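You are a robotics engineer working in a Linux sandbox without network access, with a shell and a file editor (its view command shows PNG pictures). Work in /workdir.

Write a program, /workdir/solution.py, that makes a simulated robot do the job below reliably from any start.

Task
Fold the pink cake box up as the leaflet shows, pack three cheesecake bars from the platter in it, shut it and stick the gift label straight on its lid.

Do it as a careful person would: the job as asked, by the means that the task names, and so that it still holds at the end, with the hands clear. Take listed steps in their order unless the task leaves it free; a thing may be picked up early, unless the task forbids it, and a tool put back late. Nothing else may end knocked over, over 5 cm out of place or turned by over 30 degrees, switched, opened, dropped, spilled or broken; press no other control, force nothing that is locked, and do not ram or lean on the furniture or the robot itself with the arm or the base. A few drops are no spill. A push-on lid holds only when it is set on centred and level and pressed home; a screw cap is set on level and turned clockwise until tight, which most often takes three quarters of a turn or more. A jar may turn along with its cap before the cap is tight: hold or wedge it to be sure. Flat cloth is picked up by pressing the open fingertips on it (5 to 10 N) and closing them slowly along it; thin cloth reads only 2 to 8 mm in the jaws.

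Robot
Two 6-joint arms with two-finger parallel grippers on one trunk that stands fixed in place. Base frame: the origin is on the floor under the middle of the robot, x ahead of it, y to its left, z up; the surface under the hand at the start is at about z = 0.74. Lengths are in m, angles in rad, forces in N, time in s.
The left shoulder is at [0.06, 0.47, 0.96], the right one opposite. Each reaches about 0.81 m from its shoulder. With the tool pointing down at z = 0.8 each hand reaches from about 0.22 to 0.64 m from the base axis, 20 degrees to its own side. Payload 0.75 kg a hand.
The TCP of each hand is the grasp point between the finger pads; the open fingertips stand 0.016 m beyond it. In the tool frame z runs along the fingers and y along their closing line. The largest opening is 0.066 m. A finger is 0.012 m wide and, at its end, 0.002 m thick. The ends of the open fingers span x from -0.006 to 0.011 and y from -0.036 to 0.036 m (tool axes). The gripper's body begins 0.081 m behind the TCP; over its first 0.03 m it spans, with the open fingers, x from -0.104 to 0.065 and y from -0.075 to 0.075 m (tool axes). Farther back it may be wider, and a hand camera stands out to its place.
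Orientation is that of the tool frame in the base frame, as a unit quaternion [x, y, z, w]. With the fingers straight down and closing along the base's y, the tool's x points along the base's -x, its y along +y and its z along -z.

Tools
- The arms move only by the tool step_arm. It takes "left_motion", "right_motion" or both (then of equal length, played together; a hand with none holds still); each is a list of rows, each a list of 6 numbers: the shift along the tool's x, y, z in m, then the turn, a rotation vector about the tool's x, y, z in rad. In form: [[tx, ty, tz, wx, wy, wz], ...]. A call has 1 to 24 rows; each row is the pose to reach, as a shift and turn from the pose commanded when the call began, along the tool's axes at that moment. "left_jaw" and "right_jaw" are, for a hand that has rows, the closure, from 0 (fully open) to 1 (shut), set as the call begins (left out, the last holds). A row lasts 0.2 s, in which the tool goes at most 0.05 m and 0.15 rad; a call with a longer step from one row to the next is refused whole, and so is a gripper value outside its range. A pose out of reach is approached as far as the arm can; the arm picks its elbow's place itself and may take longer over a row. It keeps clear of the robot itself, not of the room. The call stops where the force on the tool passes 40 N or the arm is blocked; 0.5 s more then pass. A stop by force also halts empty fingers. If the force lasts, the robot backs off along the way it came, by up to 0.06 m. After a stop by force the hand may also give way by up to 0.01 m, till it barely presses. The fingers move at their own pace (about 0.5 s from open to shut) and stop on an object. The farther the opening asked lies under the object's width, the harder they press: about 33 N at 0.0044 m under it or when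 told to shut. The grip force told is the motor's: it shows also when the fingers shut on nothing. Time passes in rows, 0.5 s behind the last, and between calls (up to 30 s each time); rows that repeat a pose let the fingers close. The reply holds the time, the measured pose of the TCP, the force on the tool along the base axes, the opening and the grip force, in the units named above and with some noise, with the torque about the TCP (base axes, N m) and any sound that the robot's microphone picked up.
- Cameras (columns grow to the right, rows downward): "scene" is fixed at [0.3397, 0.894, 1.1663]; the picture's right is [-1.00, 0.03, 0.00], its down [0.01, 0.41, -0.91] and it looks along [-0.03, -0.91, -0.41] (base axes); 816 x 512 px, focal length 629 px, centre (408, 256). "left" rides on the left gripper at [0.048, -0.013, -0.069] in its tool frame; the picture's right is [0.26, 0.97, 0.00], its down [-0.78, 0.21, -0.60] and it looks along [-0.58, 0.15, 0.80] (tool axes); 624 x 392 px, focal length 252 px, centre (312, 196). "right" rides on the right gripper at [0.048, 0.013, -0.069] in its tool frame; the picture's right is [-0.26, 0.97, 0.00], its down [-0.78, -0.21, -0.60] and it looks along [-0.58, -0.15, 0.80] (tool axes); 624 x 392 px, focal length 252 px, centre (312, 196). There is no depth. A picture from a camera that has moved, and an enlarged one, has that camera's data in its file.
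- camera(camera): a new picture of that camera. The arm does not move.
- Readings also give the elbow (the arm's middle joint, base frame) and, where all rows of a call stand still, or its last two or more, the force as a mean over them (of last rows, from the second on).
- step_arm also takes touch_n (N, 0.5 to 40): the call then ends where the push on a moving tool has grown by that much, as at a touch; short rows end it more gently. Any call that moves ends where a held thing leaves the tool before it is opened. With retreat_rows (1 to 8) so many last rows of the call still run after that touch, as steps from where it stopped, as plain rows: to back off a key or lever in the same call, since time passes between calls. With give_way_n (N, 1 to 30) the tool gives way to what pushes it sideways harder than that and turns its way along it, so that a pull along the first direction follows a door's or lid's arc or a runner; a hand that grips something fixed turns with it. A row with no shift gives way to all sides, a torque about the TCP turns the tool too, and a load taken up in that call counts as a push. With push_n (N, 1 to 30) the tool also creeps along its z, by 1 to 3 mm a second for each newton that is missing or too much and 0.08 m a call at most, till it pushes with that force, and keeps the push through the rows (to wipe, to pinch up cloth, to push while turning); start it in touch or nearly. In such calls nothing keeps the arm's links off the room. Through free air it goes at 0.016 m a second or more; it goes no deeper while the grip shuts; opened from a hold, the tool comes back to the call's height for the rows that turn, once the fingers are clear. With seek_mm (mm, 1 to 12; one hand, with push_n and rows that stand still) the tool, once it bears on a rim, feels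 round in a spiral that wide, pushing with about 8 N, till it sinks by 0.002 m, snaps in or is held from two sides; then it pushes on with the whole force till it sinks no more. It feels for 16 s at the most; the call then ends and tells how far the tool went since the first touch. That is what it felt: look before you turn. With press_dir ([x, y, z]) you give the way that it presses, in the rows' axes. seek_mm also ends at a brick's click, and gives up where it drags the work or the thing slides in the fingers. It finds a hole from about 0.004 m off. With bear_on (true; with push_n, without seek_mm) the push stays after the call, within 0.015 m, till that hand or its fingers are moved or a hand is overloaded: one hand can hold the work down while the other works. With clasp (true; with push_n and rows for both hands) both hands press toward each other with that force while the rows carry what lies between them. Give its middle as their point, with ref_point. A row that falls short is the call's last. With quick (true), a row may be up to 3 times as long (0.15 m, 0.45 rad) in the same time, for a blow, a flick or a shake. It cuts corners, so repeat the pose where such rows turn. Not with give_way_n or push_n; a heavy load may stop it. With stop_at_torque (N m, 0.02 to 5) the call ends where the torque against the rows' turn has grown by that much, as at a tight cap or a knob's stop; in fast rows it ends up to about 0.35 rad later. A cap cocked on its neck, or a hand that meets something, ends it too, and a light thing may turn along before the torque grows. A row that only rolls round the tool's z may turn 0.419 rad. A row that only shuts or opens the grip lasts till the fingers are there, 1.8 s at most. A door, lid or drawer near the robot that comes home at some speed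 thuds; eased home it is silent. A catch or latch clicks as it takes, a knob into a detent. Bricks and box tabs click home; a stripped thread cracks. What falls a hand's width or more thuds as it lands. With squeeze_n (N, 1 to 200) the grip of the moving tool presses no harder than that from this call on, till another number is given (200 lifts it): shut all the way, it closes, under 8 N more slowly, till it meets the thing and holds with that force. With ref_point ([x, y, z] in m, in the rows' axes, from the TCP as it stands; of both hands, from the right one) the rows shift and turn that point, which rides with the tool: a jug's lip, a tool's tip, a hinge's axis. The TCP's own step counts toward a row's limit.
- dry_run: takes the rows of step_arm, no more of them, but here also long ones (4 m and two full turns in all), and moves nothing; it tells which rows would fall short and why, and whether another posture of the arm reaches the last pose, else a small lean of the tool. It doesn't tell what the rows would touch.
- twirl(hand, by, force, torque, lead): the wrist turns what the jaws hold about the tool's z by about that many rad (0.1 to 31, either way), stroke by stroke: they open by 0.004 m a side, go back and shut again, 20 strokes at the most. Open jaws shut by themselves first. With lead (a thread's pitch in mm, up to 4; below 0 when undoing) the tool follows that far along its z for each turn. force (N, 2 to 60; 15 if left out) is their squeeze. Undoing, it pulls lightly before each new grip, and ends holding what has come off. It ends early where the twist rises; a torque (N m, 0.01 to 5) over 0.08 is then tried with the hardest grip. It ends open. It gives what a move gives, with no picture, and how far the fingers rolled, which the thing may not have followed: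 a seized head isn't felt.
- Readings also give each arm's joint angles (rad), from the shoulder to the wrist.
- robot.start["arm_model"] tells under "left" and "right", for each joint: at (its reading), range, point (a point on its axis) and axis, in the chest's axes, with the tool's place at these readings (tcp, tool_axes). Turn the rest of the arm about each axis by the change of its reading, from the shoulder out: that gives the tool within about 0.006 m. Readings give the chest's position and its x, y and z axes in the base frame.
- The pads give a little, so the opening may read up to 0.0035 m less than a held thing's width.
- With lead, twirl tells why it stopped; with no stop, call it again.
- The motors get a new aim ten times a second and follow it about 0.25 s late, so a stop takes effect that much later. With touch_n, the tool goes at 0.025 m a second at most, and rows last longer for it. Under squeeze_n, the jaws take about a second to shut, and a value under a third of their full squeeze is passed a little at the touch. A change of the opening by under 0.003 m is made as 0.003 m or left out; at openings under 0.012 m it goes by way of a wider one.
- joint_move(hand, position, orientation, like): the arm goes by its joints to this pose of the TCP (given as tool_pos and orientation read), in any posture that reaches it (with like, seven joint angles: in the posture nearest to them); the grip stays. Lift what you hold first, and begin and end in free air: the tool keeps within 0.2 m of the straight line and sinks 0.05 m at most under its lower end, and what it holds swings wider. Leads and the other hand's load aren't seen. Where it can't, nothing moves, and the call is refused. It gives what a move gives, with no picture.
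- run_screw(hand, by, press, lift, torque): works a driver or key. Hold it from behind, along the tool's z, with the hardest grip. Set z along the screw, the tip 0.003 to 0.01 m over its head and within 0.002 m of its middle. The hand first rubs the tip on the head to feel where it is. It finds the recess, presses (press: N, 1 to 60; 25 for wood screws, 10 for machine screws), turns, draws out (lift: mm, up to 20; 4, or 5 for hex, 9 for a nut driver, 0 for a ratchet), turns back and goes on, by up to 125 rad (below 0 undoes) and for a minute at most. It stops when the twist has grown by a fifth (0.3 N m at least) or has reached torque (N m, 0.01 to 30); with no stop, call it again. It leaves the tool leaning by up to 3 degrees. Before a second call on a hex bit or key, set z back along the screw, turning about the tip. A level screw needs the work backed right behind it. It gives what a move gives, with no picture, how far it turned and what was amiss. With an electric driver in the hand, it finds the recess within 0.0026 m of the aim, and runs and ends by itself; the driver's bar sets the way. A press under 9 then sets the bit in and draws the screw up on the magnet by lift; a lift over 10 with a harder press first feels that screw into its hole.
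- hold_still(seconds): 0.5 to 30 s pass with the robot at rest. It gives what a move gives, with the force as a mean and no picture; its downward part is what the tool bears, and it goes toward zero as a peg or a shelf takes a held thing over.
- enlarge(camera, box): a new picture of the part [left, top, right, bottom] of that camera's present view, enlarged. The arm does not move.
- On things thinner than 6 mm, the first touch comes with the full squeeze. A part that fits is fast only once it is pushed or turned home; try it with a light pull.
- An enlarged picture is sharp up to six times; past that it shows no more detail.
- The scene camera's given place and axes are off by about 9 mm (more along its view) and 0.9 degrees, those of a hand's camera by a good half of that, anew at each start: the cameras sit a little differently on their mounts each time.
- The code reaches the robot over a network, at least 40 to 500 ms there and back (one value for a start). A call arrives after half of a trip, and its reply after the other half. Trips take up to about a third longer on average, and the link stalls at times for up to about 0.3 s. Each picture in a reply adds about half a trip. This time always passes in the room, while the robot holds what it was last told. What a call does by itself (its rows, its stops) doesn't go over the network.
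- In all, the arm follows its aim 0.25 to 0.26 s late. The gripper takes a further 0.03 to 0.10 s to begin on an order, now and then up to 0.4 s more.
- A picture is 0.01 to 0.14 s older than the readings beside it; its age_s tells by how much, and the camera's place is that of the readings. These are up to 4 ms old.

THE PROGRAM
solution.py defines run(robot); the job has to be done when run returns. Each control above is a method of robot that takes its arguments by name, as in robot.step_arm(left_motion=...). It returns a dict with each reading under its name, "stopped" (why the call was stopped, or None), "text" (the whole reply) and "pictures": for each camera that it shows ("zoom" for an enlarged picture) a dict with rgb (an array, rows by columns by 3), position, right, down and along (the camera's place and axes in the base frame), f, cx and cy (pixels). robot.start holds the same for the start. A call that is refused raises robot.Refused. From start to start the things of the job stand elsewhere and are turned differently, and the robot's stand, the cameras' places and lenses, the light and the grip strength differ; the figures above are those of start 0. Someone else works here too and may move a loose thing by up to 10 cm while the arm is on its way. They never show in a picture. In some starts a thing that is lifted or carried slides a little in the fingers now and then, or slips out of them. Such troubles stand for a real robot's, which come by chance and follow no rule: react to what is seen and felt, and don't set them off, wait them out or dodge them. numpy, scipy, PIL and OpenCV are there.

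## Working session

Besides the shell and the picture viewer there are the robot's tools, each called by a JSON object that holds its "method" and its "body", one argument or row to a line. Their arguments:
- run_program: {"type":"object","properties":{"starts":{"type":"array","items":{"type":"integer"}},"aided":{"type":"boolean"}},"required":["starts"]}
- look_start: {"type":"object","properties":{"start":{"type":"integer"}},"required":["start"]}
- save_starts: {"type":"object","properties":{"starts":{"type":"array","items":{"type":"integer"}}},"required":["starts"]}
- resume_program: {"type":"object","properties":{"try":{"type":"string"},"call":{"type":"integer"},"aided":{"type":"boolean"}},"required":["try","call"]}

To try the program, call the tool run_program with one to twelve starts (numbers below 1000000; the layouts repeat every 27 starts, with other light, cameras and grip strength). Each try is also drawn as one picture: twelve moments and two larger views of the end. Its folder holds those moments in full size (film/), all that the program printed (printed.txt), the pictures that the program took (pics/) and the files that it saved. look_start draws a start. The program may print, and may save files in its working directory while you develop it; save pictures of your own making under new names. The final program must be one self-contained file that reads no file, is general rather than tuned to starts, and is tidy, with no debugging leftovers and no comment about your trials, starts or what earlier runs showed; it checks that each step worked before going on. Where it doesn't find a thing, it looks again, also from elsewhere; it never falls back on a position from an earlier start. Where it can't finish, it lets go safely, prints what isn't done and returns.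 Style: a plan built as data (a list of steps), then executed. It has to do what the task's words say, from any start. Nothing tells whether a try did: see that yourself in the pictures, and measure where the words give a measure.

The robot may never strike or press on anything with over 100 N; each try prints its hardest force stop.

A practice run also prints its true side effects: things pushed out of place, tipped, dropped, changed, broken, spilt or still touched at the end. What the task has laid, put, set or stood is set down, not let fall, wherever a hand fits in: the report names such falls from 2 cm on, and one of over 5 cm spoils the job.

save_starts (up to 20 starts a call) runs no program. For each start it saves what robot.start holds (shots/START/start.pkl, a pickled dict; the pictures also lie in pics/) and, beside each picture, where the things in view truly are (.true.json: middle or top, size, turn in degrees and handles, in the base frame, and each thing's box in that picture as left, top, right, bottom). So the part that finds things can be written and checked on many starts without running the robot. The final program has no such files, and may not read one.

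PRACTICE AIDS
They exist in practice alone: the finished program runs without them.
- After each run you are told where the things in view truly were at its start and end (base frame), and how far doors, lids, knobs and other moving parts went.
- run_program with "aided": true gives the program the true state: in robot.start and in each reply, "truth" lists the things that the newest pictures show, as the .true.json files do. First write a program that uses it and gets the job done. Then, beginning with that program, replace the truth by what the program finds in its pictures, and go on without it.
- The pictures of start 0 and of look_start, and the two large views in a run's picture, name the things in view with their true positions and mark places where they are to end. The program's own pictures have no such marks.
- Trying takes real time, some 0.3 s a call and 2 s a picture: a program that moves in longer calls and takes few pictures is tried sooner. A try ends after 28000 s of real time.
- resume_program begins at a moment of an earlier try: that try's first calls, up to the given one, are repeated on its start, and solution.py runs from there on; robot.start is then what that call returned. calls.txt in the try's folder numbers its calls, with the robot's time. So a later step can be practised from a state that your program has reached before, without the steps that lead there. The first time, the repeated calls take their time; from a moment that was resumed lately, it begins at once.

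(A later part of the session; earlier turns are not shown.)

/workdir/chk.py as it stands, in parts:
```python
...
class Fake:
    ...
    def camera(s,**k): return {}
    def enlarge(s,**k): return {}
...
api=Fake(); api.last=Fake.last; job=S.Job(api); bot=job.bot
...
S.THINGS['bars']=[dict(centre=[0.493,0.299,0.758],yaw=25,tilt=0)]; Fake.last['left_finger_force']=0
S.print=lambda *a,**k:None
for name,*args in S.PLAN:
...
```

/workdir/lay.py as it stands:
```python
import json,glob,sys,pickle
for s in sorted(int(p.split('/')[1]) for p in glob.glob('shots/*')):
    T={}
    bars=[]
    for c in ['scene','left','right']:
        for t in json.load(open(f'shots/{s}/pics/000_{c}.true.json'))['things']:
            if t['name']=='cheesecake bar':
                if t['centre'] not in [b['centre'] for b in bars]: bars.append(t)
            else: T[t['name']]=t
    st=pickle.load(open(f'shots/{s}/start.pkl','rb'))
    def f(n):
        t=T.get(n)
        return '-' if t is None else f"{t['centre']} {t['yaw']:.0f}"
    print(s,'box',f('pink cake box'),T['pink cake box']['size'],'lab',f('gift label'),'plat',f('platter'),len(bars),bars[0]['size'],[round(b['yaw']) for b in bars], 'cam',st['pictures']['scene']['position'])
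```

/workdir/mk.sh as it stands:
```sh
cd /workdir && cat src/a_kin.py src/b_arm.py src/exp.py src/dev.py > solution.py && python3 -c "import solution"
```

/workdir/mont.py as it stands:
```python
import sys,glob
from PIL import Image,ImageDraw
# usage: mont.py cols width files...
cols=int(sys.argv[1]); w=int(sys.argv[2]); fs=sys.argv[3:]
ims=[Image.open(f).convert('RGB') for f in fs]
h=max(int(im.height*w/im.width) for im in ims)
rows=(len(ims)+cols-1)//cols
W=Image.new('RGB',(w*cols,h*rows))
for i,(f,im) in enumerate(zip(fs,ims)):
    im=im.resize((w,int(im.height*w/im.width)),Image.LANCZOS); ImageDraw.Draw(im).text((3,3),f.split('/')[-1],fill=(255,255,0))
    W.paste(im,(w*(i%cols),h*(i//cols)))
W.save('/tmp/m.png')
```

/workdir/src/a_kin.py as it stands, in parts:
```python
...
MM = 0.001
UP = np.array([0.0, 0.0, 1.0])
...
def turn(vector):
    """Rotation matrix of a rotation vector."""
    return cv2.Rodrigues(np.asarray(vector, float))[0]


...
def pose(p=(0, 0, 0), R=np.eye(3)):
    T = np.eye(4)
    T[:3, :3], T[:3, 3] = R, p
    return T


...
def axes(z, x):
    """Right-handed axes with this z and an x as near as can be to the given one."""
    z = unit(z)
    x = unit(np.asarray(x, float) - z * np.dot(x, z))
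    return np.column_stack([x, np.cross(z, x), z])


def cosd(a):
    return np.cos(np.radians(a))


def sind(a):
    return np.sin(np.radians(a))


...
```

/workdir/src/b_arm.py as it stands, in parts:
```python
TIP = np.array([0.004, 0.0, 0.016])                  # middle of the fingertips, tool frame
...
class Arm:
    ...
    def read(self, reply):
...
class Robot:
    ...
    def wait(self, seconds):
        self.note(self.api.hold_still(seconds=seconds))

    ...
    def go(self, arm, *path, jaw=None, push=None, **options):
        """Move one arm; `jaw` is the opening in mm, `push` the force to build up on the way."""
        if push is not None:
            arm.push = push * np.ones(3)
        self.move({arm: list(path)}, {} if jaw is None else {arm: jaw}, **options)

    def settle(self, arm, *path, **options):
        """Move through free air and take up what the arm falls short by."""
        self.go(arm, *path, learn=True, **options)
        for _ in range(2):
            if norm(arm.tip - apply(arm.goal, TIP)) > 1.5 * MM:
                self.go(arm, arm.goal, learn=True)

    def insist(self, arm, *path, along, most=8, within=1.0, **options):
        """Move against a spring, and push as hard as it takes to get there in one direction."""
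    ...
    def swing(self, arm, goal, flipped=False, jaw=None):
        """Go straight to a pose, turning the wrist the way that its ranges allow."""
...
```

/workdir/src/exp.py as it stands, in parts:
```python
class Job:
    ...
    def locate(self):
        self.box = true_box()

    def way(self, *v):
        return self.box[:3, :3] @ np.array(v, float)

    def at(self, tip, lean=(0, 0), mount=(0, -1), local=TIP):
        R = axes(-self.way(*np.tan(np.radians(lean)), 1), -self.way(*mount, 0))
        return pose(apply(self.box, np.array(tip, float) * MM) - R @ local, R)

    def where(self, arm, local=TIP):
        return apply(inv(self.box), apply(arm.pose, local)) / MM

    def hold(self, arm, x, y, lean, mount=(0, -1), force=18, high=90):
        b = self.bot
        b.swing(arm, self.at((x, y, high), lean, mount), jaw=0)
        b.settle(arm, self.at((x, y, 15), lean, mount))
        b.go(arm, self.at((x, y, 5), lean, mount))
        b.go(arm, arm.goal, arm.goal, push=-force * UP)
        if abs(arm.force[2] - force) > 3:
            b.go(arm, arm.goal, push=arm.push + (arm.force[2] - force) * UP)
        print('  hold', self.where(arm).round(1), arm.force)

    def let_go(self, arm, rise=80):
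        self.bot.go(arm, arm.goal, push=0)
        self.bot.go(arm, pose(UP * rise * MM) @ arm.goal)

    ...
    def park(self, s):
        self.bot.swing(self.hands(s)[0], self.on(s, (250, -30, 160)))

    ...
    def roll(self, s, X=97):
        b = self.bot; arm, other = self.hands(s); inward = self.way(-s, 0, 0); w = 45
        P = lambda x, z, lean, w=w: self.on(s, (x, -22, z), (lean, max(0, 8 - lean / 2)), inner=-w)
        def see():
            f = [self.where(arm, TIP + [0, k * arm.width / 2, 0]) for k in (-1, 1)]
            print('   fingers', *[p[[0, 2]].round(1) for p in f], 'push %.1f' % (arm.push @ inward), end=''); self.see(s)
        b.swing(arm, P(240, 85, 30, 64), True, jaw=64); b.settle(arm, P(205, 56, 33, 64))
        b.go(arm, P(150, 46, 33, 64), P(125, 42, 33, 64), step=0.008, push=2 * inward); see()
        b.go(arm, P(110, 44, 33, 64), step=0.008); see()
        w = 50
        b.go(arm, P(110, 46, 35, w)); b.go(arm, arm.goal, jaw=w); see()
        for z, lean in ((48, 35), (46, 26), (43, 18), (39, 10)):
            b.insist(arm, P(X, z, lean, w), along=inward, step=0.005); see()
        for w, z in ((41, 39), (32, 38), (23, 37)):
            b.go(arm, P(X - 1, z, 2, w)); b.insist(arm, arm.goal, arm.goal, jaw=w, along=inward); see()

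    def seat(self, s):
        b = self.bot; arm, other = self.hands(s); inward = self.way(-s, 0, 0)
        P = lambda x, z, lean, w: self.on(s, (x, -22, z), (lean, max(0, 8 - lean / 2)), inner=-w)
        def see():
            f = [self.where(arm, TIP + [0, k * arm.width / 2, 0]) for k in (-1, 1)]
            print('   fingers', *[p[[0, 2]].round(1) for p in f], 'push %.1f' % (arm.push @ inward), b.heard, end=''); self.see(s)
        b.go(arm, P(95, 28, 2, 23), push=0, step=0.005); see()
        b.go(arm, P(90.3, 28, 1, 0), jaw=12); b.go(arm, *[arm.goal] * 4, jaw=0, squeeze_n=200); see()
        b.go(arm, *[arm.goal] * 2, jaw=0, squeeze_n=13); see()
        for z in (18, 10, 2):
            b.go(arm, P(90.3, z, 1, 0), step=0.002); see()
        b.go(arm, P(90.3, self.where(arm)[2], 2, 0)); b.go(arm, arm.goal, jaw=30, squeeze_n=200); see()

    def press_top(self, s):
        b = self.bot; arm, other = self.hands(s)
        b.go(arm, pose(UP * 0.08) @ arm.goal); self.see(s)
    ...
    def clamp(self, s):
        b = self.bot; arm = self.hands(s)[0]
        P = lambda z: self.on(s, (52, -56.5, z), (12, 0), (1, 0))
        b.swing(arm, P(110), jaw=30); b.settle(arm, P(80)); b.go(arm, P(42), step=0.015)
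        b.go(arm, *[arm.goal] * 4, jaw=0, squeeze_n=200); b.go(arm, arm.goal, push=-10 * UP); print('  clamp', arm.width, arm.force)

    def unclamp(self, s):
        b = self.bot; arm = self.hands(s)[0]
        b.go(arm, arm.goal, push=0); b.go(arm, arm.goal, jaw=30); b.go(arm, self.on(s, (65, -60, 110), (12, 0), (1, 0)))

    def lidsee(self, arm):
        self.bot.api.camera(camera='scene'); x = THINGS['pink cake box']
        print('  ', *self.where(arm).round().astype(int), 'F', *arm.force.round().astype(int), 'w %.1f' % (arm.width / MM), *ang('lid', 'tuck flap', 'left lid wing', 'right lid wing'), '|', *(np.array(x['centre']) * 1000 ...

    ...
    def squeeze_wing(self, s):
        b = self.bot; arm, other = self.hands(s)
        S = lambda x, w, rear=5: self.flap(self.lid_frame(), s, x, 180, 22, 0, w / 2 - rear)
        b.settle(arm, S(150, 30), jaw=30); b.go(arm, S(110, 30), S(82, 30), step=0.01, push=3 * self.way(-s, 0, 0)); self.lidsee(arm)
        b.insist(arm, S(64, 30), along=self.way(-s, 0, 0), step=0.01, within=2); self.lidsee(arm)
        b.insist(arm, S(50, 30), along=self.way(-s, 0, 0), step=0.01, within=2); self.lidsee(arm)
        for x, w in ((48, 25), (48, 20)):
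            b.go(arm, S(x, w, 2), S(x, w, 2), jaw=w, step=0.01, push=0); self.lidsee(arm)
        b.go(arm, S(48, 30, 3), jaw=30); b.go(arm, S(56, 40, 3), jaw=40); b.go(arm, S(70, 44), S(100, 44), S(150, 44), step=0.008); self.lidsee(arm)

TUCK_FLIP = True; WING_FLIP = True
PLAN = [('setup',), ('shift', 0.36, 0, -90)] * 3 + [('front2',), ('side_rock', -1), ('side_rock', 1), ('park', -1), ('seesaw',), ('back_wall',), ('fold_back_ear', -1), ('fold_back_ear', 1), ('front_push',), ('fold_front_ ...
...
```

{"method": "resume_program", "body": {
  "try": "runs/066_start5",
  "call": 657,
  "aided": true
}}

```text
start 5: the program ran to its end; ended at 1121 s after 97 calls; force stops 0; side effects: cakebox front is still touched; cakebox right dust is still touched; picture: runs/067_start5/film.png
truly, at the start (base frame, m): pink cake box middle [0.286, 0.003, 0.741], turned -90.0 degrees; cheesecake bar middle [0.465, 0.371, 0.758], turned 20.0 degrees; pink cake box inside top [0.29, 0.003, 0.743], turned -90.0 degrees; cheesecake bar middle [0.493, 0.299, 0.758], turned 25.0 degrees; cheesecake bar middle [0.436, 0.444, 0.758], turned 24.0 degrees; gift label middle [0.562, -0.331, 0.815], turned -124.0 degrees; platter middle [0.465, 0.371, 0.743], turned 22.0 degrees; pink cake box right outer wall middle [0.287, -0.122, 0.741], turned to -0.0 degrees (shut 90.0, open 0.0); pink cake box right wall top middle [0.287, -0.157, 0.741], turned to 0.0 degrees (shut 90.0, open 0.0); pink cake box right front ear middle [0.2, -0.112, 0.741], turned to -0.0 degrees (shut 90.0, open 0.0); pink cake box front wall middle [0.199, 0.003, 0.741], turned to -0.0 degrees (shut 90.0, open 0.0); pink cake box right back ear middle [0.373, -0.111, 0.741], turned to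 0.0 degrees (shut 90.0, open 0.0); pink cake box back wall middle [0.374, 0.004, 0.741], turned to -0.0 degrees (shut 90.0, open 0.0); pink cake box right inner wall middle [0.287, -0.191, 0.741], turned to 0.0 degrees (shut 90.0, open 0.0); pink cake box right lid wing middle [0.462, -0.101, 0.741], turned to 0.0 degrees (shut 90.0, open 0.0); pink cake box left outer wall middle [0.286, 0.128, 0.741], turned to -0.0 degrees (shut 90.0, open 0.0)
truly, at the end (base frame, m): pink cake box middle [0.369, -0.007, 0.741], turned -85.0 degrees; cheesecake bar middle [0.369, 0.052, 0.755], turned -2.0 degrees; pink cake box inside top [0.373, -0.006, 0.743], turned -85.0 degrees; cheesecake bar middle [0.369, -0.002, 0.755], turned 3.0 degrees; gift label middle [0.562, -0.331, 0.815], turned -124.0 degrees; pink cake box front wall middle [0.312, -0.012, 0.773], turned to 88.8 degrees (shut 90.0, open 0.0); pink cake box right wall top middle [0.377, -0.096, 0.805], turned to 87.9 degrees (shut 90.0, open 0.0); pink cake box right inner wall middle [0.377, -0.093, 0.774], turned to 91.4 degrees (shut 90.0, open 0.0); pink cake box right outer wall middle [0.377, -0.1, 0.773], turned to 89.5 degrees (shut 90.0, open 0.0); pink cake box left lid wing middle [0.408, 0.082, 0.863], turned to 82.8 degrees (shut 90.0, open 0.0); pink cake box right back ear middle [0.41, -0.093, 0.773], turned to 89.5 degrees (shut 90.0, open 0.0); pink cake box left wall top middle [0.36, 0.083, 0.805], turned to 86.5 degrees (shut 90.0, open 0.0); pink cake box right lid wing middle [0.424, -0.087, 0.863], turned to 82.6 degrees (shut 90.0, open 0.0); pink cake box left outer wall middle [0.36, 0.087, 0.773], turned to 89.5 degrees (shut 90.0, open 0.0); pink cake box left back ear middle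 [0.393, 0.086, 0.773], turned to 89.5 degrees (shut 90.0, open 0.0); pink cake box back wall middle [0.427, -0.001, 0.773], turned to 86.7 degrees (shut 90.0, open 0.0)
truly, parts that move: pink cake box right outer wall turns from 90 (shut) to 0 (open) degrees: -0 at the start, -0 to 89.6 on the way, 89.5 at the end; pink cake box right wall top turns from 90 (shut) to 0 (open) degrees: 0 at the start, 0 to 88.5 on the way, 87.9 at the end; pink cake box right front ear turns from 90 (shut) to 0 (open) degrees: -0 at the start, -0 to -0 on the way, -0 at the end; pink cake box front wall turns from 90 (shut) to 0 (open) degrees: -0 at the start, -0 to 91.1 on the way, 88.8 at the end; pink cake box right back ear turns from 90 (shut) to 0 (open) degrees: 0 at the start, 0 to 89.5 on the way, 89.5 at the end; pink cake box back wall turns from 90 (shut) to 0 (open) degrees: -0 at the start, -0 to 90.1 on the way, 86.7 at the end; pink cake box right inner wall turns from 90 (shut) to 0 (open) degrees: 0 at the start, 0 to 91.4 on the way, 91.4 at the end; pink cake box right lid wing turns from 90 (shut) to 0 (open) degrees: 0 at the start, 0 to 145.8 on the way, 82.6 at the end
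resume /workdir/ck/998.50_0.2978_0.3751.pkl /workdir/ck/998.50_0.2979_0.3752.pkl
   119 60 126 F -2 -1 0 w 1.8 None None None 2.1 | 361 -3 742 -82 0
   75 23 125 F -2 -1 0 w 1.9 -0.1 59.7 None 102.4 | 362 -4 742 -84 0
   174 19 152 F -1 0 0 w 29.8 -0.5 None 0.1 52.0 | 364 -3 742 -82 0
== call 670 t=1019 next 34:squeeze_wing | BW=89 FW=90 LFE=90 LIW=93 LOW=90 LWT=87 RLW=52 ROW=90 RWT=88 | ([0.364, -0.003, 0.742], -82.0, 0)
   82 46 126 F -2 -5 1 w 29.8 0.0 None None 92.3 | 365 -1 742 -81 0
   65 47 125 F -2 -2 2 w 29.7 -5.0 None None 121.7 | 369 3 741 -78 0
   49 45 125 F -2 -3 0 w 29.7 -4.6 None None 145.8 | 369 3 741 -78 0
   47 44 124 F -1 -2 0 w 24.8 -3.5 None None 145.0 | 369 3 741 -78 0
   46 44 125 F -3 -2 1 w 19.6 -3.2 59.6 None 144.2 | 369 3 741 -78 0
   146 37 125 F 2 1 -1 w 40.4 None None None 84.4 | 368 2 742 -79 0
== call 693 t=1042 next 35:turn_wing | FW=89 LFE=90 LIW=93 LOW=90 LWT=87 RBE=90 RIW=91 RLW=84 ROW=90 RWT=88 | ([0.367, 0.002, 0.742], -79.0, 0)
  clamp 0.0021 [2.01784106 2.57449421 8.3201687 ]
   -123 64 127 F 2 2 1 w 3.4 None None 1.7 82.1 | 360 -1 742 -80 0
   -79 28 132 F 0 0 6 w 2.1 -0.7 59.2 98.4 None | 361 -1 741 -78 0
   -177 20 153 F -2 0 -1 w 30.1 -2.8 None 49.8 78.9 | 362 -1 741 -79 0
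== call 732 t=1100 next 36:squeeze_wing | BW=87 FW=89 LFE=90 LLW=50 LWT=86 L=-3 RBE=90 RIW=91 RLW=79 ROW=90 RWT=88 | ([0.362, -0.001, 0.741], -79.0, 0)
   -81 45 125 F -3 4 1 w 30.1 -5.5 None 92.9 None | 367 -5 741 -83 0
   -64 45 122 F -2 2 1 w 30.0 -6.5 None 126.3 None | 369 -6 741 -85 0
   -52 46 122 F -2 2 2 w 30.1 -6.8 59.1 145.2 None | 369 -7 741 -85 0
   -47 43 124 F -2 3 2 w 25.0 -6.8 59.1 143.0 None | 369 -7 741 -85 0
   -45 44 124 F -1 1 1 w 19.9 -6.8 59.1 142.6 None | 369 -7 741 -85 0
   -146 37 125 F 2 -1 -1 w 39.8 None None 82.8 82.7 | 369 -7 741 -85 0
== call 754 t=1121 next 37:end | BW=87 FW=89 LBE=90 LLW=83 LOW=90 LWT=86 RBE=90 RIW=91 RLW=83 ROW=90 RWT=88 | ([0.369, -0.007, 0.741], -85.0, 0)
```

```bash
cd /workdir && python3 - <<'E'
s=open('src/exp.py').read()
old=s[s.index("        b.settle(arm, S(150, 30)"):s.index("TUCK_FLIP = ")]
new='''        inward = self.way(-s, 0, 0)
        b.settle(arm, S(150, 37, 12), jaw=37); b.go(arm, S(110, 37, 12), S(82, 37, 12), step=0.01, push=3 * inward); self.lidsee(arm)
        b.insist(arm, S(66, 37, 12), along=inward, step=0.01, within=2); self.lidsee(arm)
        b.insist(arm, S(52, 37, 10), along=inward, step=0.01, within=2); self.lidsee(arm)
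        b.go(arm, *[S(50, 22, 3)] * 6, jaw=0, squeeze_n=9, push=0); self.lidsee(arm)
        b.go(arm, S(50, 30, 4), jaw=30, squeeze_n=200); b.go(arm, S(56, 40, 5), jaw=42); b.go(arm, S(70, 44), S(100, 44), S(150, 44), step=0.008); self.lidsee(arm)

    def close(self, a=117, d=35, w=39):
        b = self.bot; L, R = b.arms
        self.unclamp(1); self.park(1); self.park(-1); b.api.camera(camera='scene'); self.locate()
        self.hold(L, -91, -20, (-40, 0), (-1, 0), force=18, z=68)
        def P(y, z, lean, w=w):   # tip of the front finger
            T = self.at((20, y, z), (0, lean), (1, 0))
            return pose(T[:3, 1] * np.sign(T[:3, 1] @ self.way(0, 1, 0)) * w / 2 * MM) @ T
        def C(lam, lean):
            return P(56.5 - 109.6 * sind(lam) - d * sind(lam + a) + 1.4 * cosd(180 - lam - a) * -1, 64.4 + 109.6 * cosd(lam) + d * cosd(lam + a) + 1.4 * sind(lam + a), lean)
        b.swing(R, P(30, 240, 0), jaw=w); b.settle(R, P(30, 212, 0)); self.lidsee(R)
        b.go(R, P(28, 175, 0), C(0, 0), step=0.008, push=-5 * UP); self.lidsee(R)
        for lam in (12, 22, 32):
            b.go(R, C(lam, 0), step=0.006, push=-4 * UP + self.way(0, -2, 0)); self.lidsee(R)
        for lam in (44, 54, 62, 68, 73):
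            b.go(R, C(lam, 32 - lam), step=0.006, push=-2 * UP + self.way(0, -1, 0)); self.lidsee(R)
        A = self.where(R, TIP + [0, np.sign(R.pose[:3, 1] @ self.way(0, 1, 0)) * w / 2 * MM, 0]); print('   A', A)
        Q = lambda y, z, lean: P(y - w * cosd(lean), z + w * sind(lean), lean)
        b.go(R, Q(A[1], A[2] - 2, -25), Q(A[1], A[2] - 4, -10), Q(A[1] - 2, A[2] - 5, 0), push=-4 * UP); self.lidsee(R)
        b.go(R, P(-58, A[2] - 6, 0), jaw=60); b.go(R, P(-62, 66, 0), step=0.005); self.lidsee(R)
        b.go(R, R.goal, R.goal, push=-12 * UP); self.lidsee(R)
        self.let_go(R, 50); self.lidsee(R); b.wait(5); self.lidsee(R)

'''
s=s.replace(old,new)
s=s.replace("force=18, high=90):","force=18, high=90, z=3):").replace("self.at((x, y, high), lean, mount)","self.at((x, y, max(high, z + 45)), lean, mount)").replace("self.at((x, y, 15), lean, mount)","self.at((x, y, z + 12), lean, mount)").replace("self.at((x, y, 5), lean, mount)","self.at((x, y, z + 2), lean, mount)")
s=s.replace("push=-10 * UP); print('  clamp'","push=-18 * UP); print('  clamp'")
s=s.rstrip()+"\nPLAN += [('close',)]\n"
open('src/exp.py','w').write(s)
E
sh mk.sh; python3 chk.py q 2>&1 | tail -5
```

```text
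squeeze_wing [1] [[1.0, 0.6, 1.7, 0.2, 0.7, 2.4], [0.5, 0.2, 2.5, -0.9, -0.9, 0.4]]
turn_wing [-1] [[1.0, 0.6, 1.7, 0.2, 0.7, 2.4], [0.3, 0.5, 2.1, -1.5, -1.1, 0.7]]
squeeze_wing [-1] [[0.5, 0.2, 2.5, -0.9, -0.9, 0.4], [1.0, 0.6, 1.7, 0.2, 0.7, 2.4]]
close [] [[0.3, 0.5, 2.1, -1.5, -1.1, 0.7], [1.0, 0.6, 1.7, 0.2, 0.7, 2.4]]
   TROUBLE the right arm cannot reach [ 0.41  -0.024  0.996]
```

```bash
cd /workdir && sed -i 's/T = self.at((20, y, z), (0, lean), (1, 0))/T = self.at((35, y, z), (15, lean), (1, 0))/' src/exp.py && sh mk.sh; python3 chk.py q 2>&1 | tail -3
```

```text
close [] [[0.3, 0.5, 2.1, -1.5, -1.1, 0.7], [1.0, 0.6, 1.7, 0.2, 0.7, 2.4]]
   UNREACH right b.go(R, C(lam, 32 - lam), step=0.006, push=-2 * UP + self.way(0, -1, 0 [ 0.335 -0.035  0.831] 0.017 [ 1.15  0.46  1.8  -0.73  0.56  3.05]
   UNREACH right b.go(R, Q(A[1], A[2] - 2, -25), Q(A[1], A[2] - 4, -10), Q(A[1] - 2, A[ [ 0.328 -0.035  0.817] 0.014 [ 1.13  0.48  1.79 -0.57  0.53 -3.05]
```

{"method": "resume_program", "body": {
  "try": "runs/067_start5",
  "call": 754,
  "aided": true
}}

```text
start 5: the program crashed; ended at 1187 s after 42 calls; force stops 0; side effects: cakebox lid is still touched; cakebox flap is still touched; cakebox left side is still touched; picture: runs/068_start5/film.png
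truly, at the start (base frame, m): pink cake box middle [0.286, 0.003, 0.741], turned -90.0 degrees; cheesecake bar middle [0.465, 0.371, 0.758], turned 20.0 degrees; pink cake box inside top [0.29, 0.003, 0.743], turned -90.0 degrees; cheesecake bar middle [0.493, 0.299, 0.758], turned 25.0 degrees; cheesecake bar middle [0.436, 0.444, 0.758], turned 24.0 degrees; gift label middle [0.562, -0.331, 0.815], turned -124.0 degrees; platter middle [0.465, 0.371, 0.743], turned 22.0 degrees; pink cake box right outer wall middle [0.287, -0.122, 0.741], turned to -0.0 degrees (shut 90.0, open 0.0); pink cake box right wall top middle [0.287, -0.157, 0.741], turned to 0.0 degrees (shut 90.0, open 0.0); pink cake box right front ear middle [0.2, -0.112, 0.741], turned to -0.0 degrees (shut 90.0, open 0.0); pink cake box front wall middle [0.199, 0.003, 0.741], turned to -0.0 degrees (shut 90.0, open 0.0); pink cake box right back ear middle [0.373, -0.111, 0.741], turned to 0.0 degrees (shut 90.0, open 0.0); pink cake box back wall middle [0.374, 0.004, 0.741], turned to -0.0 degrees (shut 90.0, open 0.0); pink cake box right inner wall middle [0.287, -0.191, 0.741], turned to 0.0 degrees (shut 90.0, open 0.0); pink cake box right lid wing middle [0.462, -0.101, 0.741], turned to 0.0 degrees (shut 90.0, open 0.0); pink cake box left outer wall middle [0.286, 0.128, 0.741], turned to -0.0 degrees (shut 90.0, open 0.0)
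truly, at the end (base frame, m): pink cake box middle [0.373, -0.007, 0.741], turned -82.0 degrees; cheesecake bar middle [0.371, 0.052, 0.755], turned 1.0 degrees; cheesecake bar middle [0.373, -0.003, 0.755], turned 5.0 degrees; cheesecake bar middle [0.462, 0.371, 0.758], turned 20.0 degrees; gift label middle [0.562, -0.331, 0.815], turned -124.0 degrees; pink cake box left wall top middle [0.36, 0.082, 0.805], turned to 86.4 degrees (shut 90.0, open 0.0); pink cake box tuck flap middle [0.33, -0.013, 0.829], turned to 114.8 degrees (shut 90.0, open 0.0); pink cake box left front ear middle [0.329, 0.078, 0.772], turned to 89.5 degrees (shut 90.0, open 0.0); pink cake box left outer wall middle [0.36, 0.085, 0.773], turned to 89.5 degrees (shut 90.0, open 0.0); pink cake box left inner wall middle [0.361, 0.078, 0.774], turned to 92.9 degrees (shut 90.0, open 0.0); pink cake box lid middle [0.38, -0.006, 0.831], turned to 60.0 degrees (shut 90.0, open 0.0); pink cake box right lid wing middle [0.38, -0.09, 0.811], turned to 88.4 degrees (shut 90.0, open 0.0); pink cake box right wall top middle [0.385, -0.097, 0.805], turned to 87.9 degrees (shut 90.0, open 0.0); pink cake box front wall middle [0.317, -0.015, 0.773], turned to 89.4 degrees (shut 90.0, open 0.0); pink cake box right front ear middle [0.354, -0.101, 0.772], turned to 89.5 degrees (shut 90.0, open 0.0); pink cake box right inner wall middle [0.385, -0.093, 0.774], turned to 91.4 degrees (shut 90.0, open 0.0)
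truly, parts that move: pink cake box right outer wall turns from 90 (shut) to 0 (open) degrees: -0 at the start, -0 to 89.6 on the way, 89.6 at the end; pink cake box right wall top turns from 90 (shut) to 0 (open) degrees: 0 at the start, 0 to 88.2 on the way, 87.9 at the end; pink cake box right front ear turns from 90 (shut) to 0 (open) degrees: -0 at the start, -0 to 89.5 on the way, 89.5 at the end; pink cake box front wall turns from 90 (shut) to 0 (open) degrees: -0 at the start, -0 to 89.9 on the way, 89.4 at the end; pink cake box right back ear turns from 90 (shut) to 0 (open) degrees: 0 at the start, 0 to 0 on the way, 0 at the end; pink cake box back wall turns from 90 (shut) to 0 (open) degrees: -0 at the start, -0 to 90.7 on the way, 90.7 at the end; pink cake box right inner wall turns from 90 (shut) to 0 (open) degrees: 0 at the start, 0 to 91.4 on the way, 91.4 at the end; pink cake box right lid wing turns from 90 (shut) to 0 (open) degrees: 0 at the start, 0 to 145.8 on the way, 88.4 at the end
resume /workdir/ck/1121.20_0.3842_0.3183.pkl /workdir/ck/1121.20_0.3843_0.3186.pkl
  hold [-95.8 -23.   63.5] [-1.19225334 -0.30759992 17.31318313]
   35 49 211 F 4 4 1 w 38.9 -1.3 59.0 82.8 81.7 | 373 -7 742 -82 0
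   35 43 162 F -1 -1 4 w 39.0 2.5 115.3 82.7 81.7 | 373 -7 741 -82 0
   34 22 150 F 3 2 4 w 39.1 9.8 117.9 82.7 81.7 | 373 -7 741 -82 0
   34 11 145 F 3 2 5 w 39.8 16.5 115.0 82.7 81.7 | 373 -7 741 -82 0
   34 2 138 F 3 3 6 w 39.4 24.8 114.4 82.8 81.8 | 373 -7 741 -82 0
   34 -15 121 F 0 -1 4 w 39.4 40.5 113.7 87.7 87.7 | 373 -7 741 -82 0
   33 -23 107 F 1 1 4 w 39.6 51.2 115.1 88.1 88.1 | 373 -7 741 -82 0
   33 -28 94 F -1 -1 4 w 39.8 59.9 114.8 88.3 88.4 | 373 -7 741 -82 0
Traceback (most recent call last):
  File "solution.py", line 748, in run
    getattr(job, name)(*args)
    ~~~~~~~~~~~~~~~~~~^^^^^^^
  File "solution.py", line 677, in close
    b.go(R, C(lam, 32 - lam), step=0.006, push=-2 * UP + self.way(0, -1, 0)); self.lidsee(R)
    ~~~~^^^^^^^^^^^^^^^^^^^^^^^^^^^^^^^^^^^^^^^^^^^^^^^^^^^^^^^^^^^^^^^^^^^^
  File "solution.py", line 278, in go
    self.move({arm: list(path)}, {} if jaw is None else {arm: jaw}, **options)
    ~~~~~~~~~^^^^^^^^^^^^^^^^^^^^^^^^^^^^^^^^^^^^^^^^^^^^^^^^^^^^^^^^^^^^^^^^^
  File "solution.py", line 256, in move
    plans = {arm: arm.lead(path) for arm, path in paths.items()}
                  ~~~~~~~~^^^^^^
  File "solution.py", line 186, in lead
    raise Trouble(f'the {self.name} arm cannot reach {T[:3, 3].round(3)}')
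<run_path>.Trouble: the right arm cannot reach [ 0.345 -0.054  0.839]
```

```bash
cd /workdir && sed -i 's/T = self.at((35, y, z), (15, lean), (1, 0))/T = self.at((35, y, z), (15, lean), (-1, 0))/; s/self.hold(L, -91, -20, (-40, 0)/self.hold(L, -87, -20, (-35, 0)/' src/exp.py && sh mk.sh; python3 chk.py q 2>&1 | tail -3
```

```text
turn_wing [-1] [[1.0, 0.6, 1.7, 0.2, 0.7, 2.4], [0.3, 0.5, 2.1, -1.5, -1.1, 0.7]]
squeeze_wing [-1] [[0.5, 0.2, 2.5, -0.9, -0.9, 0.4], [1.0, 0.6, 1.7, 0.2, 0.7, 2.4]]
close [] [[0.3, 0.5, 2.1, -1.5, -1.1, 0.7], [1.0, 0.6, 1.7, 0.2, 0.7, 2.4]]
```

{"method": "resume_program", "body": {
  "try": "runs/067_start5",
  "call": 754,
  "aided": true
}}

```text
start 5: the program ran to its end; ended at 1199 s after 58 calls; force stops 0; side effects: cakebox left side is still touched; cakebox left roll is still touched; picture: runs/069_start5/film.png
truly, at the start (base frame, m): pink cake box middle [0.286, 0.003, 0.741], turned -90.0 degrees; cheesecake bar middle [0.465, 0.371, 0.758], turned 20.0 degrees; pink cake box inside top [0.29, 0.003, 0.743], turned -90.0 degrees; cheesecake bar middle [0.493, 0.299, 0.758], turned 25.0 degrees; cheesecake bar middle [0.436, 0.444, 0.758], turned 24.0 degrees; gift label middle [0.562, -0.331, 0.815], turned -124.0 degrees; platter middle [0.465, 0.371, 0.743], turned 22.0 degrees; pink cake box right outer wall middle [0.287, -0.122, 0.741], turned to -0.0 degrees (shut 90.0, open 0.0); pink cake box right wall top middle [0.287, -0.157, 0.741], turned to 0.0 degrees (shut 90.0, open 0.0); pink cake box right front ear middle [0.2, -0.112, 0.741], turned to -0.0 degrees (shut 90.0, open 0.0); pink cake box front wall middle [0.199, 0.003, 0.741], turned to -0.0 degrees (shut 90.0, open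 0.0); pink cake box right back ear middle [0.373, -0.111, 0.741], turned to 0.0 degrees (shut 90.0, open 0.0); pink cake box back wall middle [0.374, 0.004, 0.741], turned to -0.0 degrees (shut 90.0, open 0.0); pink cake box right inner wall middle [0.287, -0.191, 0.741], turned to 0.0 degrees (shut 90.0, open 0.0); pink cake box right lid wing middle [0.462, -0.101, 0.741], turned to 0.0 degrees (shut 90.0, open 0.0); pink cake box left outer wall middle [0.286, 0.128, 0.741], turned to -0.0 degrees (shut 90.0, open 0.0)
truly, at the end (base frame, m): pink cake box middle [0.373, -0.008, 0.741], turned -82.0 degrees; cheesecake bar middle [0.462, 0.371, 0.758], turned 20.0 degrees; gift label middle [0.562, -0.331, 0.815], turned -124.0 degrees; pink cake box left wall top middle [0.36, 0.082, 0.805], turned to 86.4 degrees (shut 90.0, open 0.0); pink cake box left lid wing middle [0.362, 0.074, 0.78], turned to 89.0 degrees (shut 90.0, open 0.0); pink cake box left outer wall middle [0.36, 0.085, 0.773], turned to 89.6 degrees (shut 90.0, open 0.0); pink cake box left inner wall middle [0.361, 0.078, 0.774], turned to 92.9 degrees (shut 90.0, open 0.0); pink cake box lid middle [0.373, -0.008, 0.803], turned to 90.2 degrees (shut 90.0, open 0.0); pink cake box right wall top middle [0.385, -0.097, 0.805], turned to 88.0 degrees (shut 90.0, open 0.0); pink cake box tuck flap middle [0.319, -0.015, 0.774], turned to 89.4 degrees (shut 90.0, open 0.0); pink cake box front wall middle [0.317, -0.015, 0.773], turned to 89.2 degrees (shut 90.0, open 0.0); pink cake box right lid wing middle [0.385, -0.089, 0.78], turned to 89.0 degrees (shut 90.0, open 0.0); pink cake box right front ear middle [0.354, -0.101, 0.772], turned to 89.5 degrees (shut 90.0, open 0.0); pink cake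 box right inner wall middle [0.385, -0.093, 0.774], turned to 91.4 degrees (shut 90.0, open 0.0); pink cake box right outer wall middle [0.386, -0.1, 0.773], turned to 89.6 degrees (shut 90.0, open 0.0); pink cake box back wall middle [0.428, 0.0, 0.773], turned to 91.1 degrees (shut 90.0, open 0.0)
truly, parts that move: pink cake box right outer wall turns from 90 (shut) to 0 (open) degrees: -0 at the start, -0 to 89.6 on the way, 89.6 at the end; pink cake box right wall top turns from 90 (shut) to 0 (open) degrees: 0 at the start, 0 to 88.1 on the way, 88 at the end; pink cake box right front ear turns from 90 (shut) to 0 (open) degrees: -0 at the start, -0 to 89.5 on the way, 89.5 at the end; pink cake box front wall turns from 90 (shut) to 0 (open) degrees: -0 at the start, -0 to 89.8 on the way, 89.2 at the end; pink cake box right back ear turns from 90 (shut) to 0 (open) degrees: 0 at the start, 0 to 89.5 on the way, 89.5 at the end; pink cake box back wall turns from 90 (shut) to 0 (open) degrees: -0 at the start, -0 to 91.2 on the way, 91.1 at the end; pink cake box right inner wall turns from 90 (shut) to 0 (open) degrees: 0 at the start, 0 to 91.4 on the way, 91.4 at the end; pink cake box right lid wing turns from 90 (shut) to 0 (open) degrees: 0 at the start, 0 to 89 on the way, 89 at the end
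resume /workdir/ck/1121.20_0.3842_0.3183.pkl /workdir/ck/1121.20_0.3843_0.3186.pkl
  hold [-89.4 -22.   67.7] [-0.6123663   1.34250138 15.14372202]
   34 50 213 F 2 2 1 w 38.9 -1.3 59.0 82.8 81.8 | 373 -7 741 -82 0
   34 42 159 F 2 0 5 w 39.0 3.8 120.6 82.8 81.8 | 373 -7 741 -82 0
   33 22 151 F 2 1 3 w 39.1 9.0 117.1 82.8 81.8 | 373 -7 741 -82 0
   33 12 145 F 3 0 5 w 39.8 15.9 115.7 82.8 81.8 | 373 -7 741 -82 0
   33 -1 136 F 2 0 6 w 39.8 27.9 113.0 85.0 83.9 | 373 -7 741 -82 0
   32 -15 120 F 0 0 4 w 39.4 40.8 113.9 87.7 87.8 | 373 -7 741 -82 0
   32 -23 106 F 0 0 4 w 39.8 51.5 114.4 88.2 88.2 | 373 -7 741 -82 0
   32 -28 95 F -1 -1 4 w 39.8 59.5 114.4 88.4 88.4 | 373 -7 741 -82 0
   31 -32 84 F -2 -1 5 w 39.9 67.0 113.2 88.5 88.5 | 373 -7 741 -82 0
   31 -33 76 F -2 -1 5 w 39.3 72.0 113.9 88.6 88.6 | 373 -7 741 -82 0
   A [ 31.19586669 -17.86240386  89.07039493]
   TEXT 798 step_arm ['stopped in row 5 (right hand): the held thing left the tool; the commanded pose is now the measured one']
   32 -40 91 F -2 -1 0 w 38.9 74.1 101.5 88.7 88.7 | 373 -8 741 -82 0
   32 -42 75 F 0 0 3 w 59.7 82.2 96.5 88.9 88.9 | 373 -8 741 -82 0
   34 -44 67 F 2 2 3 w 60.0 90.1 89.6 89.0 89.0 | 373 -8 741 -82 0
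   31 -43 126 F 0 0 -1 w 59.8 90.2 89.4 89.0 89.0 | 373 -8 741 -82 0
   30 -43 128 F 1 1 -1 w 59.8 90.2 89.4 89.0 89.0 | 373 -8 741 -82 0
== call 812 t=1199 next 38:end | FW=89 LIW=93 LLW=89 LOW=90 LWT=86 L=90 RFE=90 RIW=91 RLW=89 ROW=90 RWT=88 TF=89 | ([0.373, -0.008, 0.741], -82.0, 0)
```

```bash
cd /workdir && python3 - <<'E'
s=open('src/exp.py').read()
i=s.index("TUCK_FLIP = ")
new='''    def label_look(self):
        b = self.bot; L, R = b.arms
        self.let_go(L, 80); self.park(-1); self.park(1); b.api.camera(camera='scene')
        t = THINGS['gift label']; print(t)
        lab = pose(t['centre'], turn(UP * np.radians(t['yaw'])))
        G = lambda y, z, down: lab @ pose(np.array([0, y, z]) * MM, axes((0, cosd(down), -sind(down)), (1, 0, 0))) @ pose(-TIP)
        b.swing(R, G(-110, 70, 60), jaw=66); r = b.api.camera(camera='right'); b.api.enlarge(camera='right', box=[156, 0, 468, 196])
        b.api.enlarge(camera='scene', box=[590, 380, 816, 512]); b.api.enlarge(camera='scene', box=[600, 130, 816, 380])

'''
s=s[:i]+new+s[i:].rstrip()+"\nPLAN += [('label_look',)]\n"
open('src/exp.py','w').write(s)
s=open('chk.py').read()
s=s.replace("S.print=","S.THINGS['gift label']=dict(centre=[0.562,-0.331,0.815],yaw=-124,tilt=0)\nS.print=")
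open('chk.py','w').write(s)
E
sh mk.sh; python3 chk.py q 2>&1 | tail -2; python3 lay.py | cut -c1-200
```

```text
close [] [[0.3, 0.5, 2.1, -1.5, -1.1, 0.7], [1.0, 0.6, 1.7, 0.2, 0.7, 2.4]]
label_look [] [[0.7, 0.4, 2.0, 1.0, 0.5, 1.4], [1.0, 0.5, 1.5, 0.2, 0.9, -0.7]]
0 box [0.252, -0.017, 0.741] -99 [0.186, 0.113, 0.003] lab [0.427, -0.271, 0.815] -99 plat [0.346, 0.375, 0.743] 55 3 [0.086, 0.04, 0.025] [53, 57, 58] cam [0.3397 0.894  1.1663]
1 box [0.31, 0.004, 0.741] -55 [0.186, 0.113, 0.003] lab [0.458, -0.262, 0.815] -83 plat - 3 [0.086, 0.04, 0.025] [85, 89, 90] cam [ 0.2198 -0.8383  1.0539]
2 box [0.498, 0.003, 0.741] 109 [0.186, 0.113, 0.003] lab [0.426, -0.362, 0.815] -67 plat [0.336, 0.481, 0.743] -48 3 [0.086, 0.04, 0.025] [-50, -45, -46] cam [ 0.0236 -0.9653  1.255 ]
3 box [0.36, -0.051, 0.741] -117 [0.186, 0.113, 0.003] lab [0.426, -0.352, 0.815] -114 plat - 3 [0.086, 0.04, 0.025] [162, 163, 158] cam [ 0.3602 -0.8333  1.2424]
4 box [0.392, 0.091, 0.741] 64 [0.186, 0.113, 0.003] lab [0.482, -0.27, 0.815] -87 plat - 3 [0.086, 0.04, 0.025] [158, 153, 157] cam [0.2332 1.0245 1.1138]
5 box [0.286, 0.003, 0.741] -90 [0.186, 0.113, 0.003] lab [0.562, -0.331, 0.815] -124 plat [0.465, 0.371, 0.743] 22 3 [0.086, 0.04, 0.025] [20, 25, 24] cam [ 0.2682 -0.8257  1.163 ]
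6 box [0.353, 0.017, 0.741] -44 [0.186, 0.113, 0.003] lab [0.418, -0.374, 0.815] -85 plat - 3 [0.086, 0.04, 0.025] [-65, -69, -64] cam [0.0851 0.8775 1.2299]
7 box [0.34, 0.064, 0.741] -84 [0.186, 0.113, 0.003] lab [0.612, -0.272, 0.815] -119 plat [0.552, 0.357, 0.743] 112 3 [0.086, 0.04, 0.025] [114, 115, 110] cam [ 0.1483 -0.7972  1.1386]
8 box [0.379, -0.01, 0.741] -59 [0.186, 0.113, 0.003] lab [0.535, -0.344, 0.815] -87 plat - 3 [0.086, 0.04, 0.025] [118, 117, 113] cam [0.298  0.9221 1.2295]
9 box [0.336, 0.188, 0.741] -120 [0.186, 0.113, 0.003] lab [0.431, -0.289, 0.815] -83 plat - 3 [0.086, 0.04, 0.025] [154, 153, 149] cam [0.0836 1.0441 1.0977]
10 box [0.451, -0.049, 0.741] 138 [0.186, 0.113, 0.003] lab [0.288, -0.389, 0.815] -75 plat - 3 [0.086, 0.04, 0.025] [138, 137, 133] cam [ 0.2527 -0.8989  1.2329]
11 box [0.348, -0.013, 0.741] -92 [0.186, 0.113, 0.003] lab [0.408, -0.407, 0.815] -116 plat - 3 [0.086, 0.04, 0.025] [18, 19, 14] cam [0.1202 0.937  1.132 ]
12 box [0.359, 0.029, 0.741] -119 [0.186, 0.113, 0.003] lab [0.554, -0.309, 0.815] -93 plat [0.341, 0.388, 0.743] 10 3 [0.086, 0.04, 0.025] [13, 8, 12] cam [0.2194 0.9654 1.1558]
13 box [0.28, 0.074, 0.741] -80 [0.186, 0.113, 0.003] lab [0.454, -0.274, 0.815] -124 plat [0.412, 0.368, 0.743] -50 3 [0.086, 0.04, 0.025] [-47, -52, -48] cam [ 0.2916 -0.7796  1.2125]
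```

{"method": "resume_program", "body": {
  "try": "runs/069_start5",
  "call": 812,
  "aided": true
}}

```text
start 5: the program ran to its end; ended at 1224 s after 14 calls; force stops 0; side effects: none; picture: runs/070_start5/film.png
truly, at the start (base frame, m): pink cake box middle [0.286, 0.003, 0.741], turned -90.0 degrees; cheesecake bar middle [0.465, 0.371, 0.758], turned 20.0 degrees; pink cake box inside top [0.29, 0.003, 0.743], turned -90.0 degrees; cheesecake bar middle [0.493, 0.299, 0.758], turned 25.0 degrees; cheesecake bar middle [0.436, 0.444, 0.758], turned 24.0 degrees; gift label middle [0.562, -0.331, 0.815], turned -124.0 degrees; platter middle [0.465, 0.371, 0.743], turned 22.0 degrees; pink cake box right outer wall middle [0.287, -0.122, 0.741], turned to -0.0 degrees (shut 90.0, open 0.0); pink cake box right wall top middle [0.287, -0.157, 0.741], turned to 0.0 degrees (shut 90.0, open 0.0); pink cake box right front ear middle [0.2, -0.112, 0.741], turned to -0.0 degrees (shut 90.0, open 0.0); pink cake box front wall middle [0.199, 0.003, 0.741], turned to -0.0 degrees (shut 90.0, open 0.0); pink cake box right back ear middle [0.373, -0.111, 0.741], turned to 0.0 degrees (shut 90.0, open 0.0); pink cake box back wall middle [0.374, 0.004, 0.741], turned to -0.0 degrees (shut 90.0, open 0.0); pink cake box right inner wall middle [0.287, -0.191, 0.741], turned to 0.0 degrees (shut 90.0, open 0.0); pink cake box right lid wing middle [0.462, -0.101, 0.741], turned to 0.0 degrees (shut 90.0, open 0.0); pink cake box left outer wall middle [0.286, 0.128, 0.741], turned to -0.0 degrees (shut 90.0, open 0.0)
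truly, at the end (base frame, m): pink cake box middle [0.373, -0.008, 0.741], turned -82.0 degrees; cheesecake bar middle [0.462, 0.371, 0.758], turned 20.0 degrees; gift label middle [0.562, -0.331, 0.815], turned -124.0 degrees; label feeder middle [0.594, -0.352, 0.777], turned -124.0 degrees; pink cake box left wall top middle [0.361, 0.082, 0.805], turned to 86.4 degrees (shut 90.0, open 0.0); pink cake box right wall top middle [0.385, -0.097, 0.805], turned to 88.0 degrees (shut 90.0, open 0.0); pink cake box right back ear middle [0.416, -0.093, 0.771], turned to 89.5 degrees (shut 90.0, open 0.0); pink cake box right outer wall middle [0.386, -0.1, 0.773], turned to 89.6 degrees (shut 90.0, open 0.0); pink cake box left outer wall middle [0.36, 0.085, 0.773], turned to 89.6 degrees (shut 90.0, open 0.0); pink cake box right lid wing middle [0.385, -0.089, 0.78], turned to 89.0 degrees (shut 90.0, open 0.0); pink cake box right inner wall middle [0.385, -0.093, 0.774], turned to 91.4 degrees (shut 90.0, open 0.0); pink cake box left lid wing middle [0.362, 0.074, 0.78], turned to 89.0 degrees (shut 90.0, open 0.0); pink cake box left inner wall middle [0.361, 0.078, 0.774], turned to 92.9 degrees (shut 90.0, open 0.0); pink cake box right front ear middle [0.354, -0.101, 0.772], turned to 89.5 degrees (shut 90.0, open 0.0); platter middle [0.465, 0.371, 0.743], turned 22.0 degrees; pink cake box lid middle [0.373, -0.008, 0.803], turned to 90.2 degrees (shut 90.0, open 0.0)
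truly, parts that move: pink cake box right outer wall turns from 90 (shut) to 0 (open) degrees: -0 at the start, -0 to 89.6 on the way, 89.6 at the end; pink cake box right wall top turns from 90 (shut) to 0 (open) degrees: 0 at the start, 0 to 88.1 on the way, 88 at the end; pink cake box right front ear turns from 90 (shut) to 0 (open) degrees: -0 at the start, -0 to 89.5 on the way, 89.5 at the end; pink cake box front wall turns from 90 (shut) to 0 (open) degrees: -0 at the start, -0 to 89.8 on the way, 89.2 at the end; pink cake box right back ear turns from 90 (shut) to 0 (open) degrees: 0 at the start, 0 to 89.5 on the way, 89.5 at the end; pink cake box back wall turns from 90 (shut) to 0 (open) degrees: -0 at the start, -0 to 91.2 on the way, 91.1 at the end; pink cake box right inner wall turns from 90 (shut) to 0 (open) degrees: 0 at the start, 0 to 91.4 on the way, 91.4 at the end; pink cake box right lid wing turns from 90 (shut) to 0 (open) degrees: 0 at the start, 0 to 89 on the way, 89 at the end
resume /workdir/ck/1198.80_0.3353_0.3359.pkl /workdir/ck/1198.80_0.3356_0.3361.pkl
{'name': 'gift label', 'centre': [0.562, -0.331, 0.815], 'size': [0.07, 0.09, 0.0], 'yaw': -124.0, 'tilt': 0, 'foot_top_z': [0.814, 0.816]}
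== call 826 t=1224 next 39:end | LIW=93 LLW=89 LOW=90 LWT=86 L=90 RBE=90 RFE=90 RIW=91 RLW=89 ROW=90 RWT=88 | ([0.373, -0.008, 0.741], -82.0, 0)
```

```bash
cd /workdir && ls runs/070_start5/pics | tail -12; python3 mont.py 2 780 $(ls runs/070_start5/pics/*_right.png | tail -1) $(ls runs/070_start5/pics/*_zoom.png | tail -3)
```

```text
893_scene.json
893_scene.png
895_right.json
895_right.png
896_zoom.json
896_zoom.png
897_zoom.json
897_zoom.png
898_zoom.json
898_zoom.png
```

View /tmp/m.png

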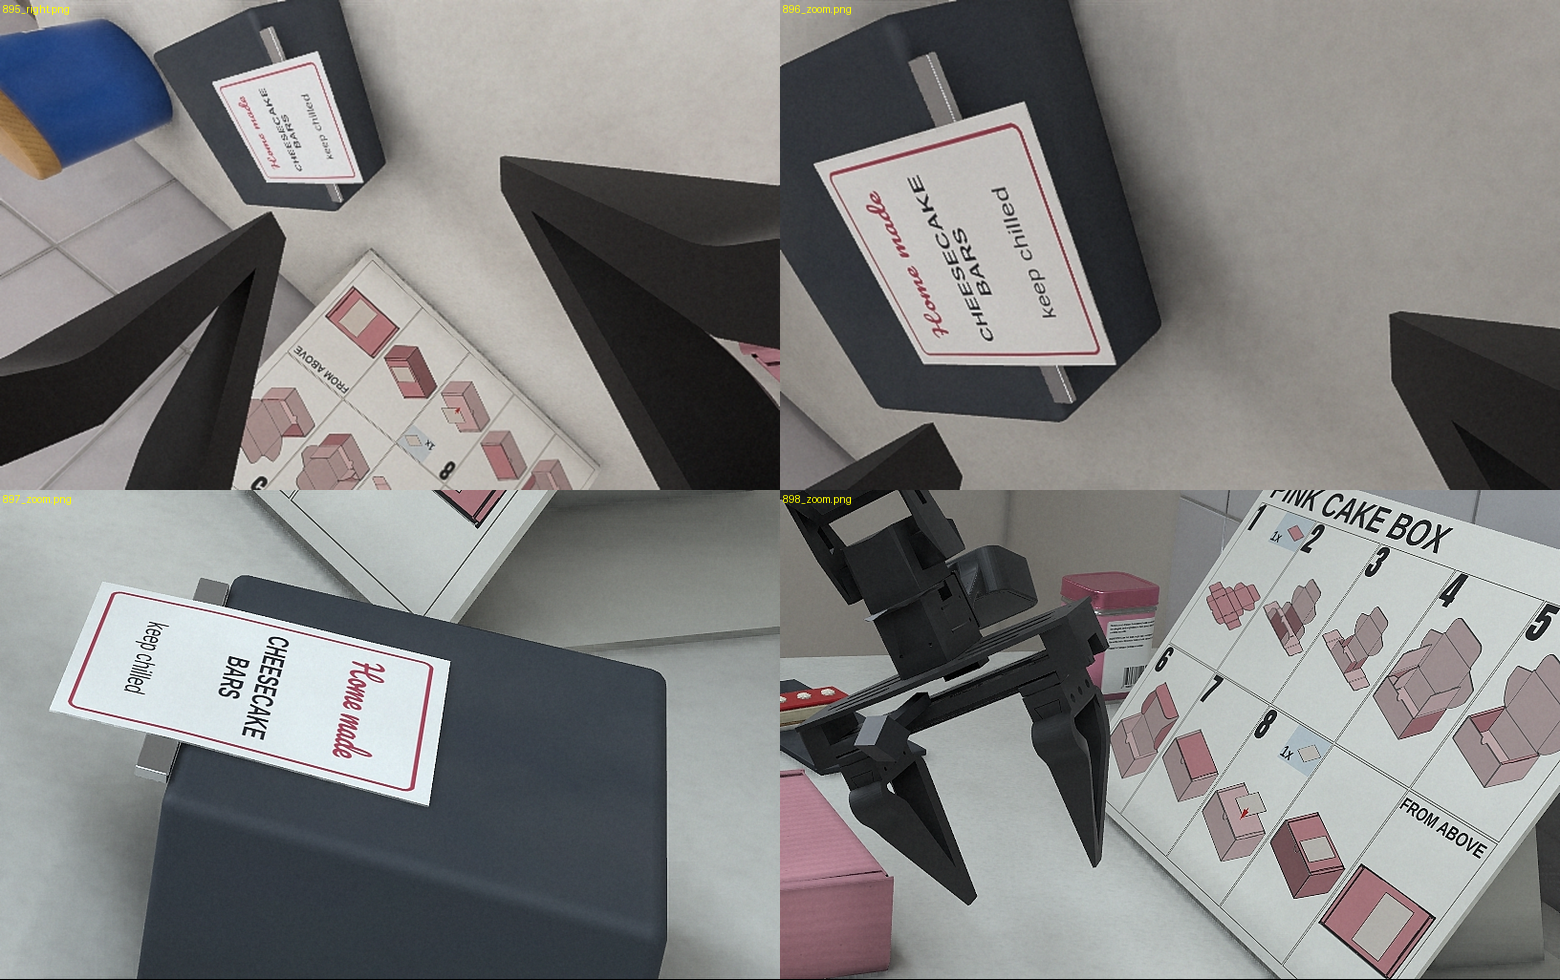

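```bash
cd /workdir && python3 - <<'E'
import cv2,numpy as np,glob,json
a=cv2.imread('runs/002_start0/pics/001_zoom.png'); print(a.shape)
s=a.shape[1]/520
c=a[int(30*s):int(160*s),int(20*s):int(210*s)]
c=cv2.resize(c,None,fx=4,fy=4,interpolation=cv2.INTER_CUBIC)
b=cv2.imread('runs/070_start5/pics/898_zoom.png'); print(b.shape)
s=b.shape[1]/780
d=cv2.resize(b[int(290*s):,int(440*s):int(740*s)],None,fx=3,fy=3,interpolation=cv2.INTER_CUBIC)
cv2.imwrite('/tmp/a.png',c); cv2.imwrite('/tmp/b.png',d); print(c.shape,d.shape)
E
python3 mont.py 2 800 /tmp/a.png /tmp/b.png; grep -l goal shots/*/pics/*.true.json | head -3; python3 - <<'E'
import json,glob
names=set()
for f in glob.glob('/workdir/shots/*/pics/*.true.json'):
    for x in json.load(open(f))['things']: names.add(x['name'])
print(names)
E
```

```text
(392, 624, 3)
(512, 816, 3)
(624, 912, 3) (627, 942, 3)
{'pink cake box right inner wall', 'cheesecake bar', 'pink cake box lid', 'pink cake box right front ear', 'pink cake box', 'pink cake box right lid wing', 'pink cake box right back ear', 'pink cake box right outer wall', 'pink cake box left outer wall', 'pink cake box front wall', 'pink cake box left back ear', 'pink cake box left lid wing', 'stoneware jar', 'pink cake box left inner wall', 'gift label', 'pink cake box back wall', 'pink cake box left wall top', 'platter', 'pink cake box right wall top', 'pink cake box left front ear', 'label feeder', 'pink cake box tuck flap', 'pink cake box inside', 'lid'}
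```

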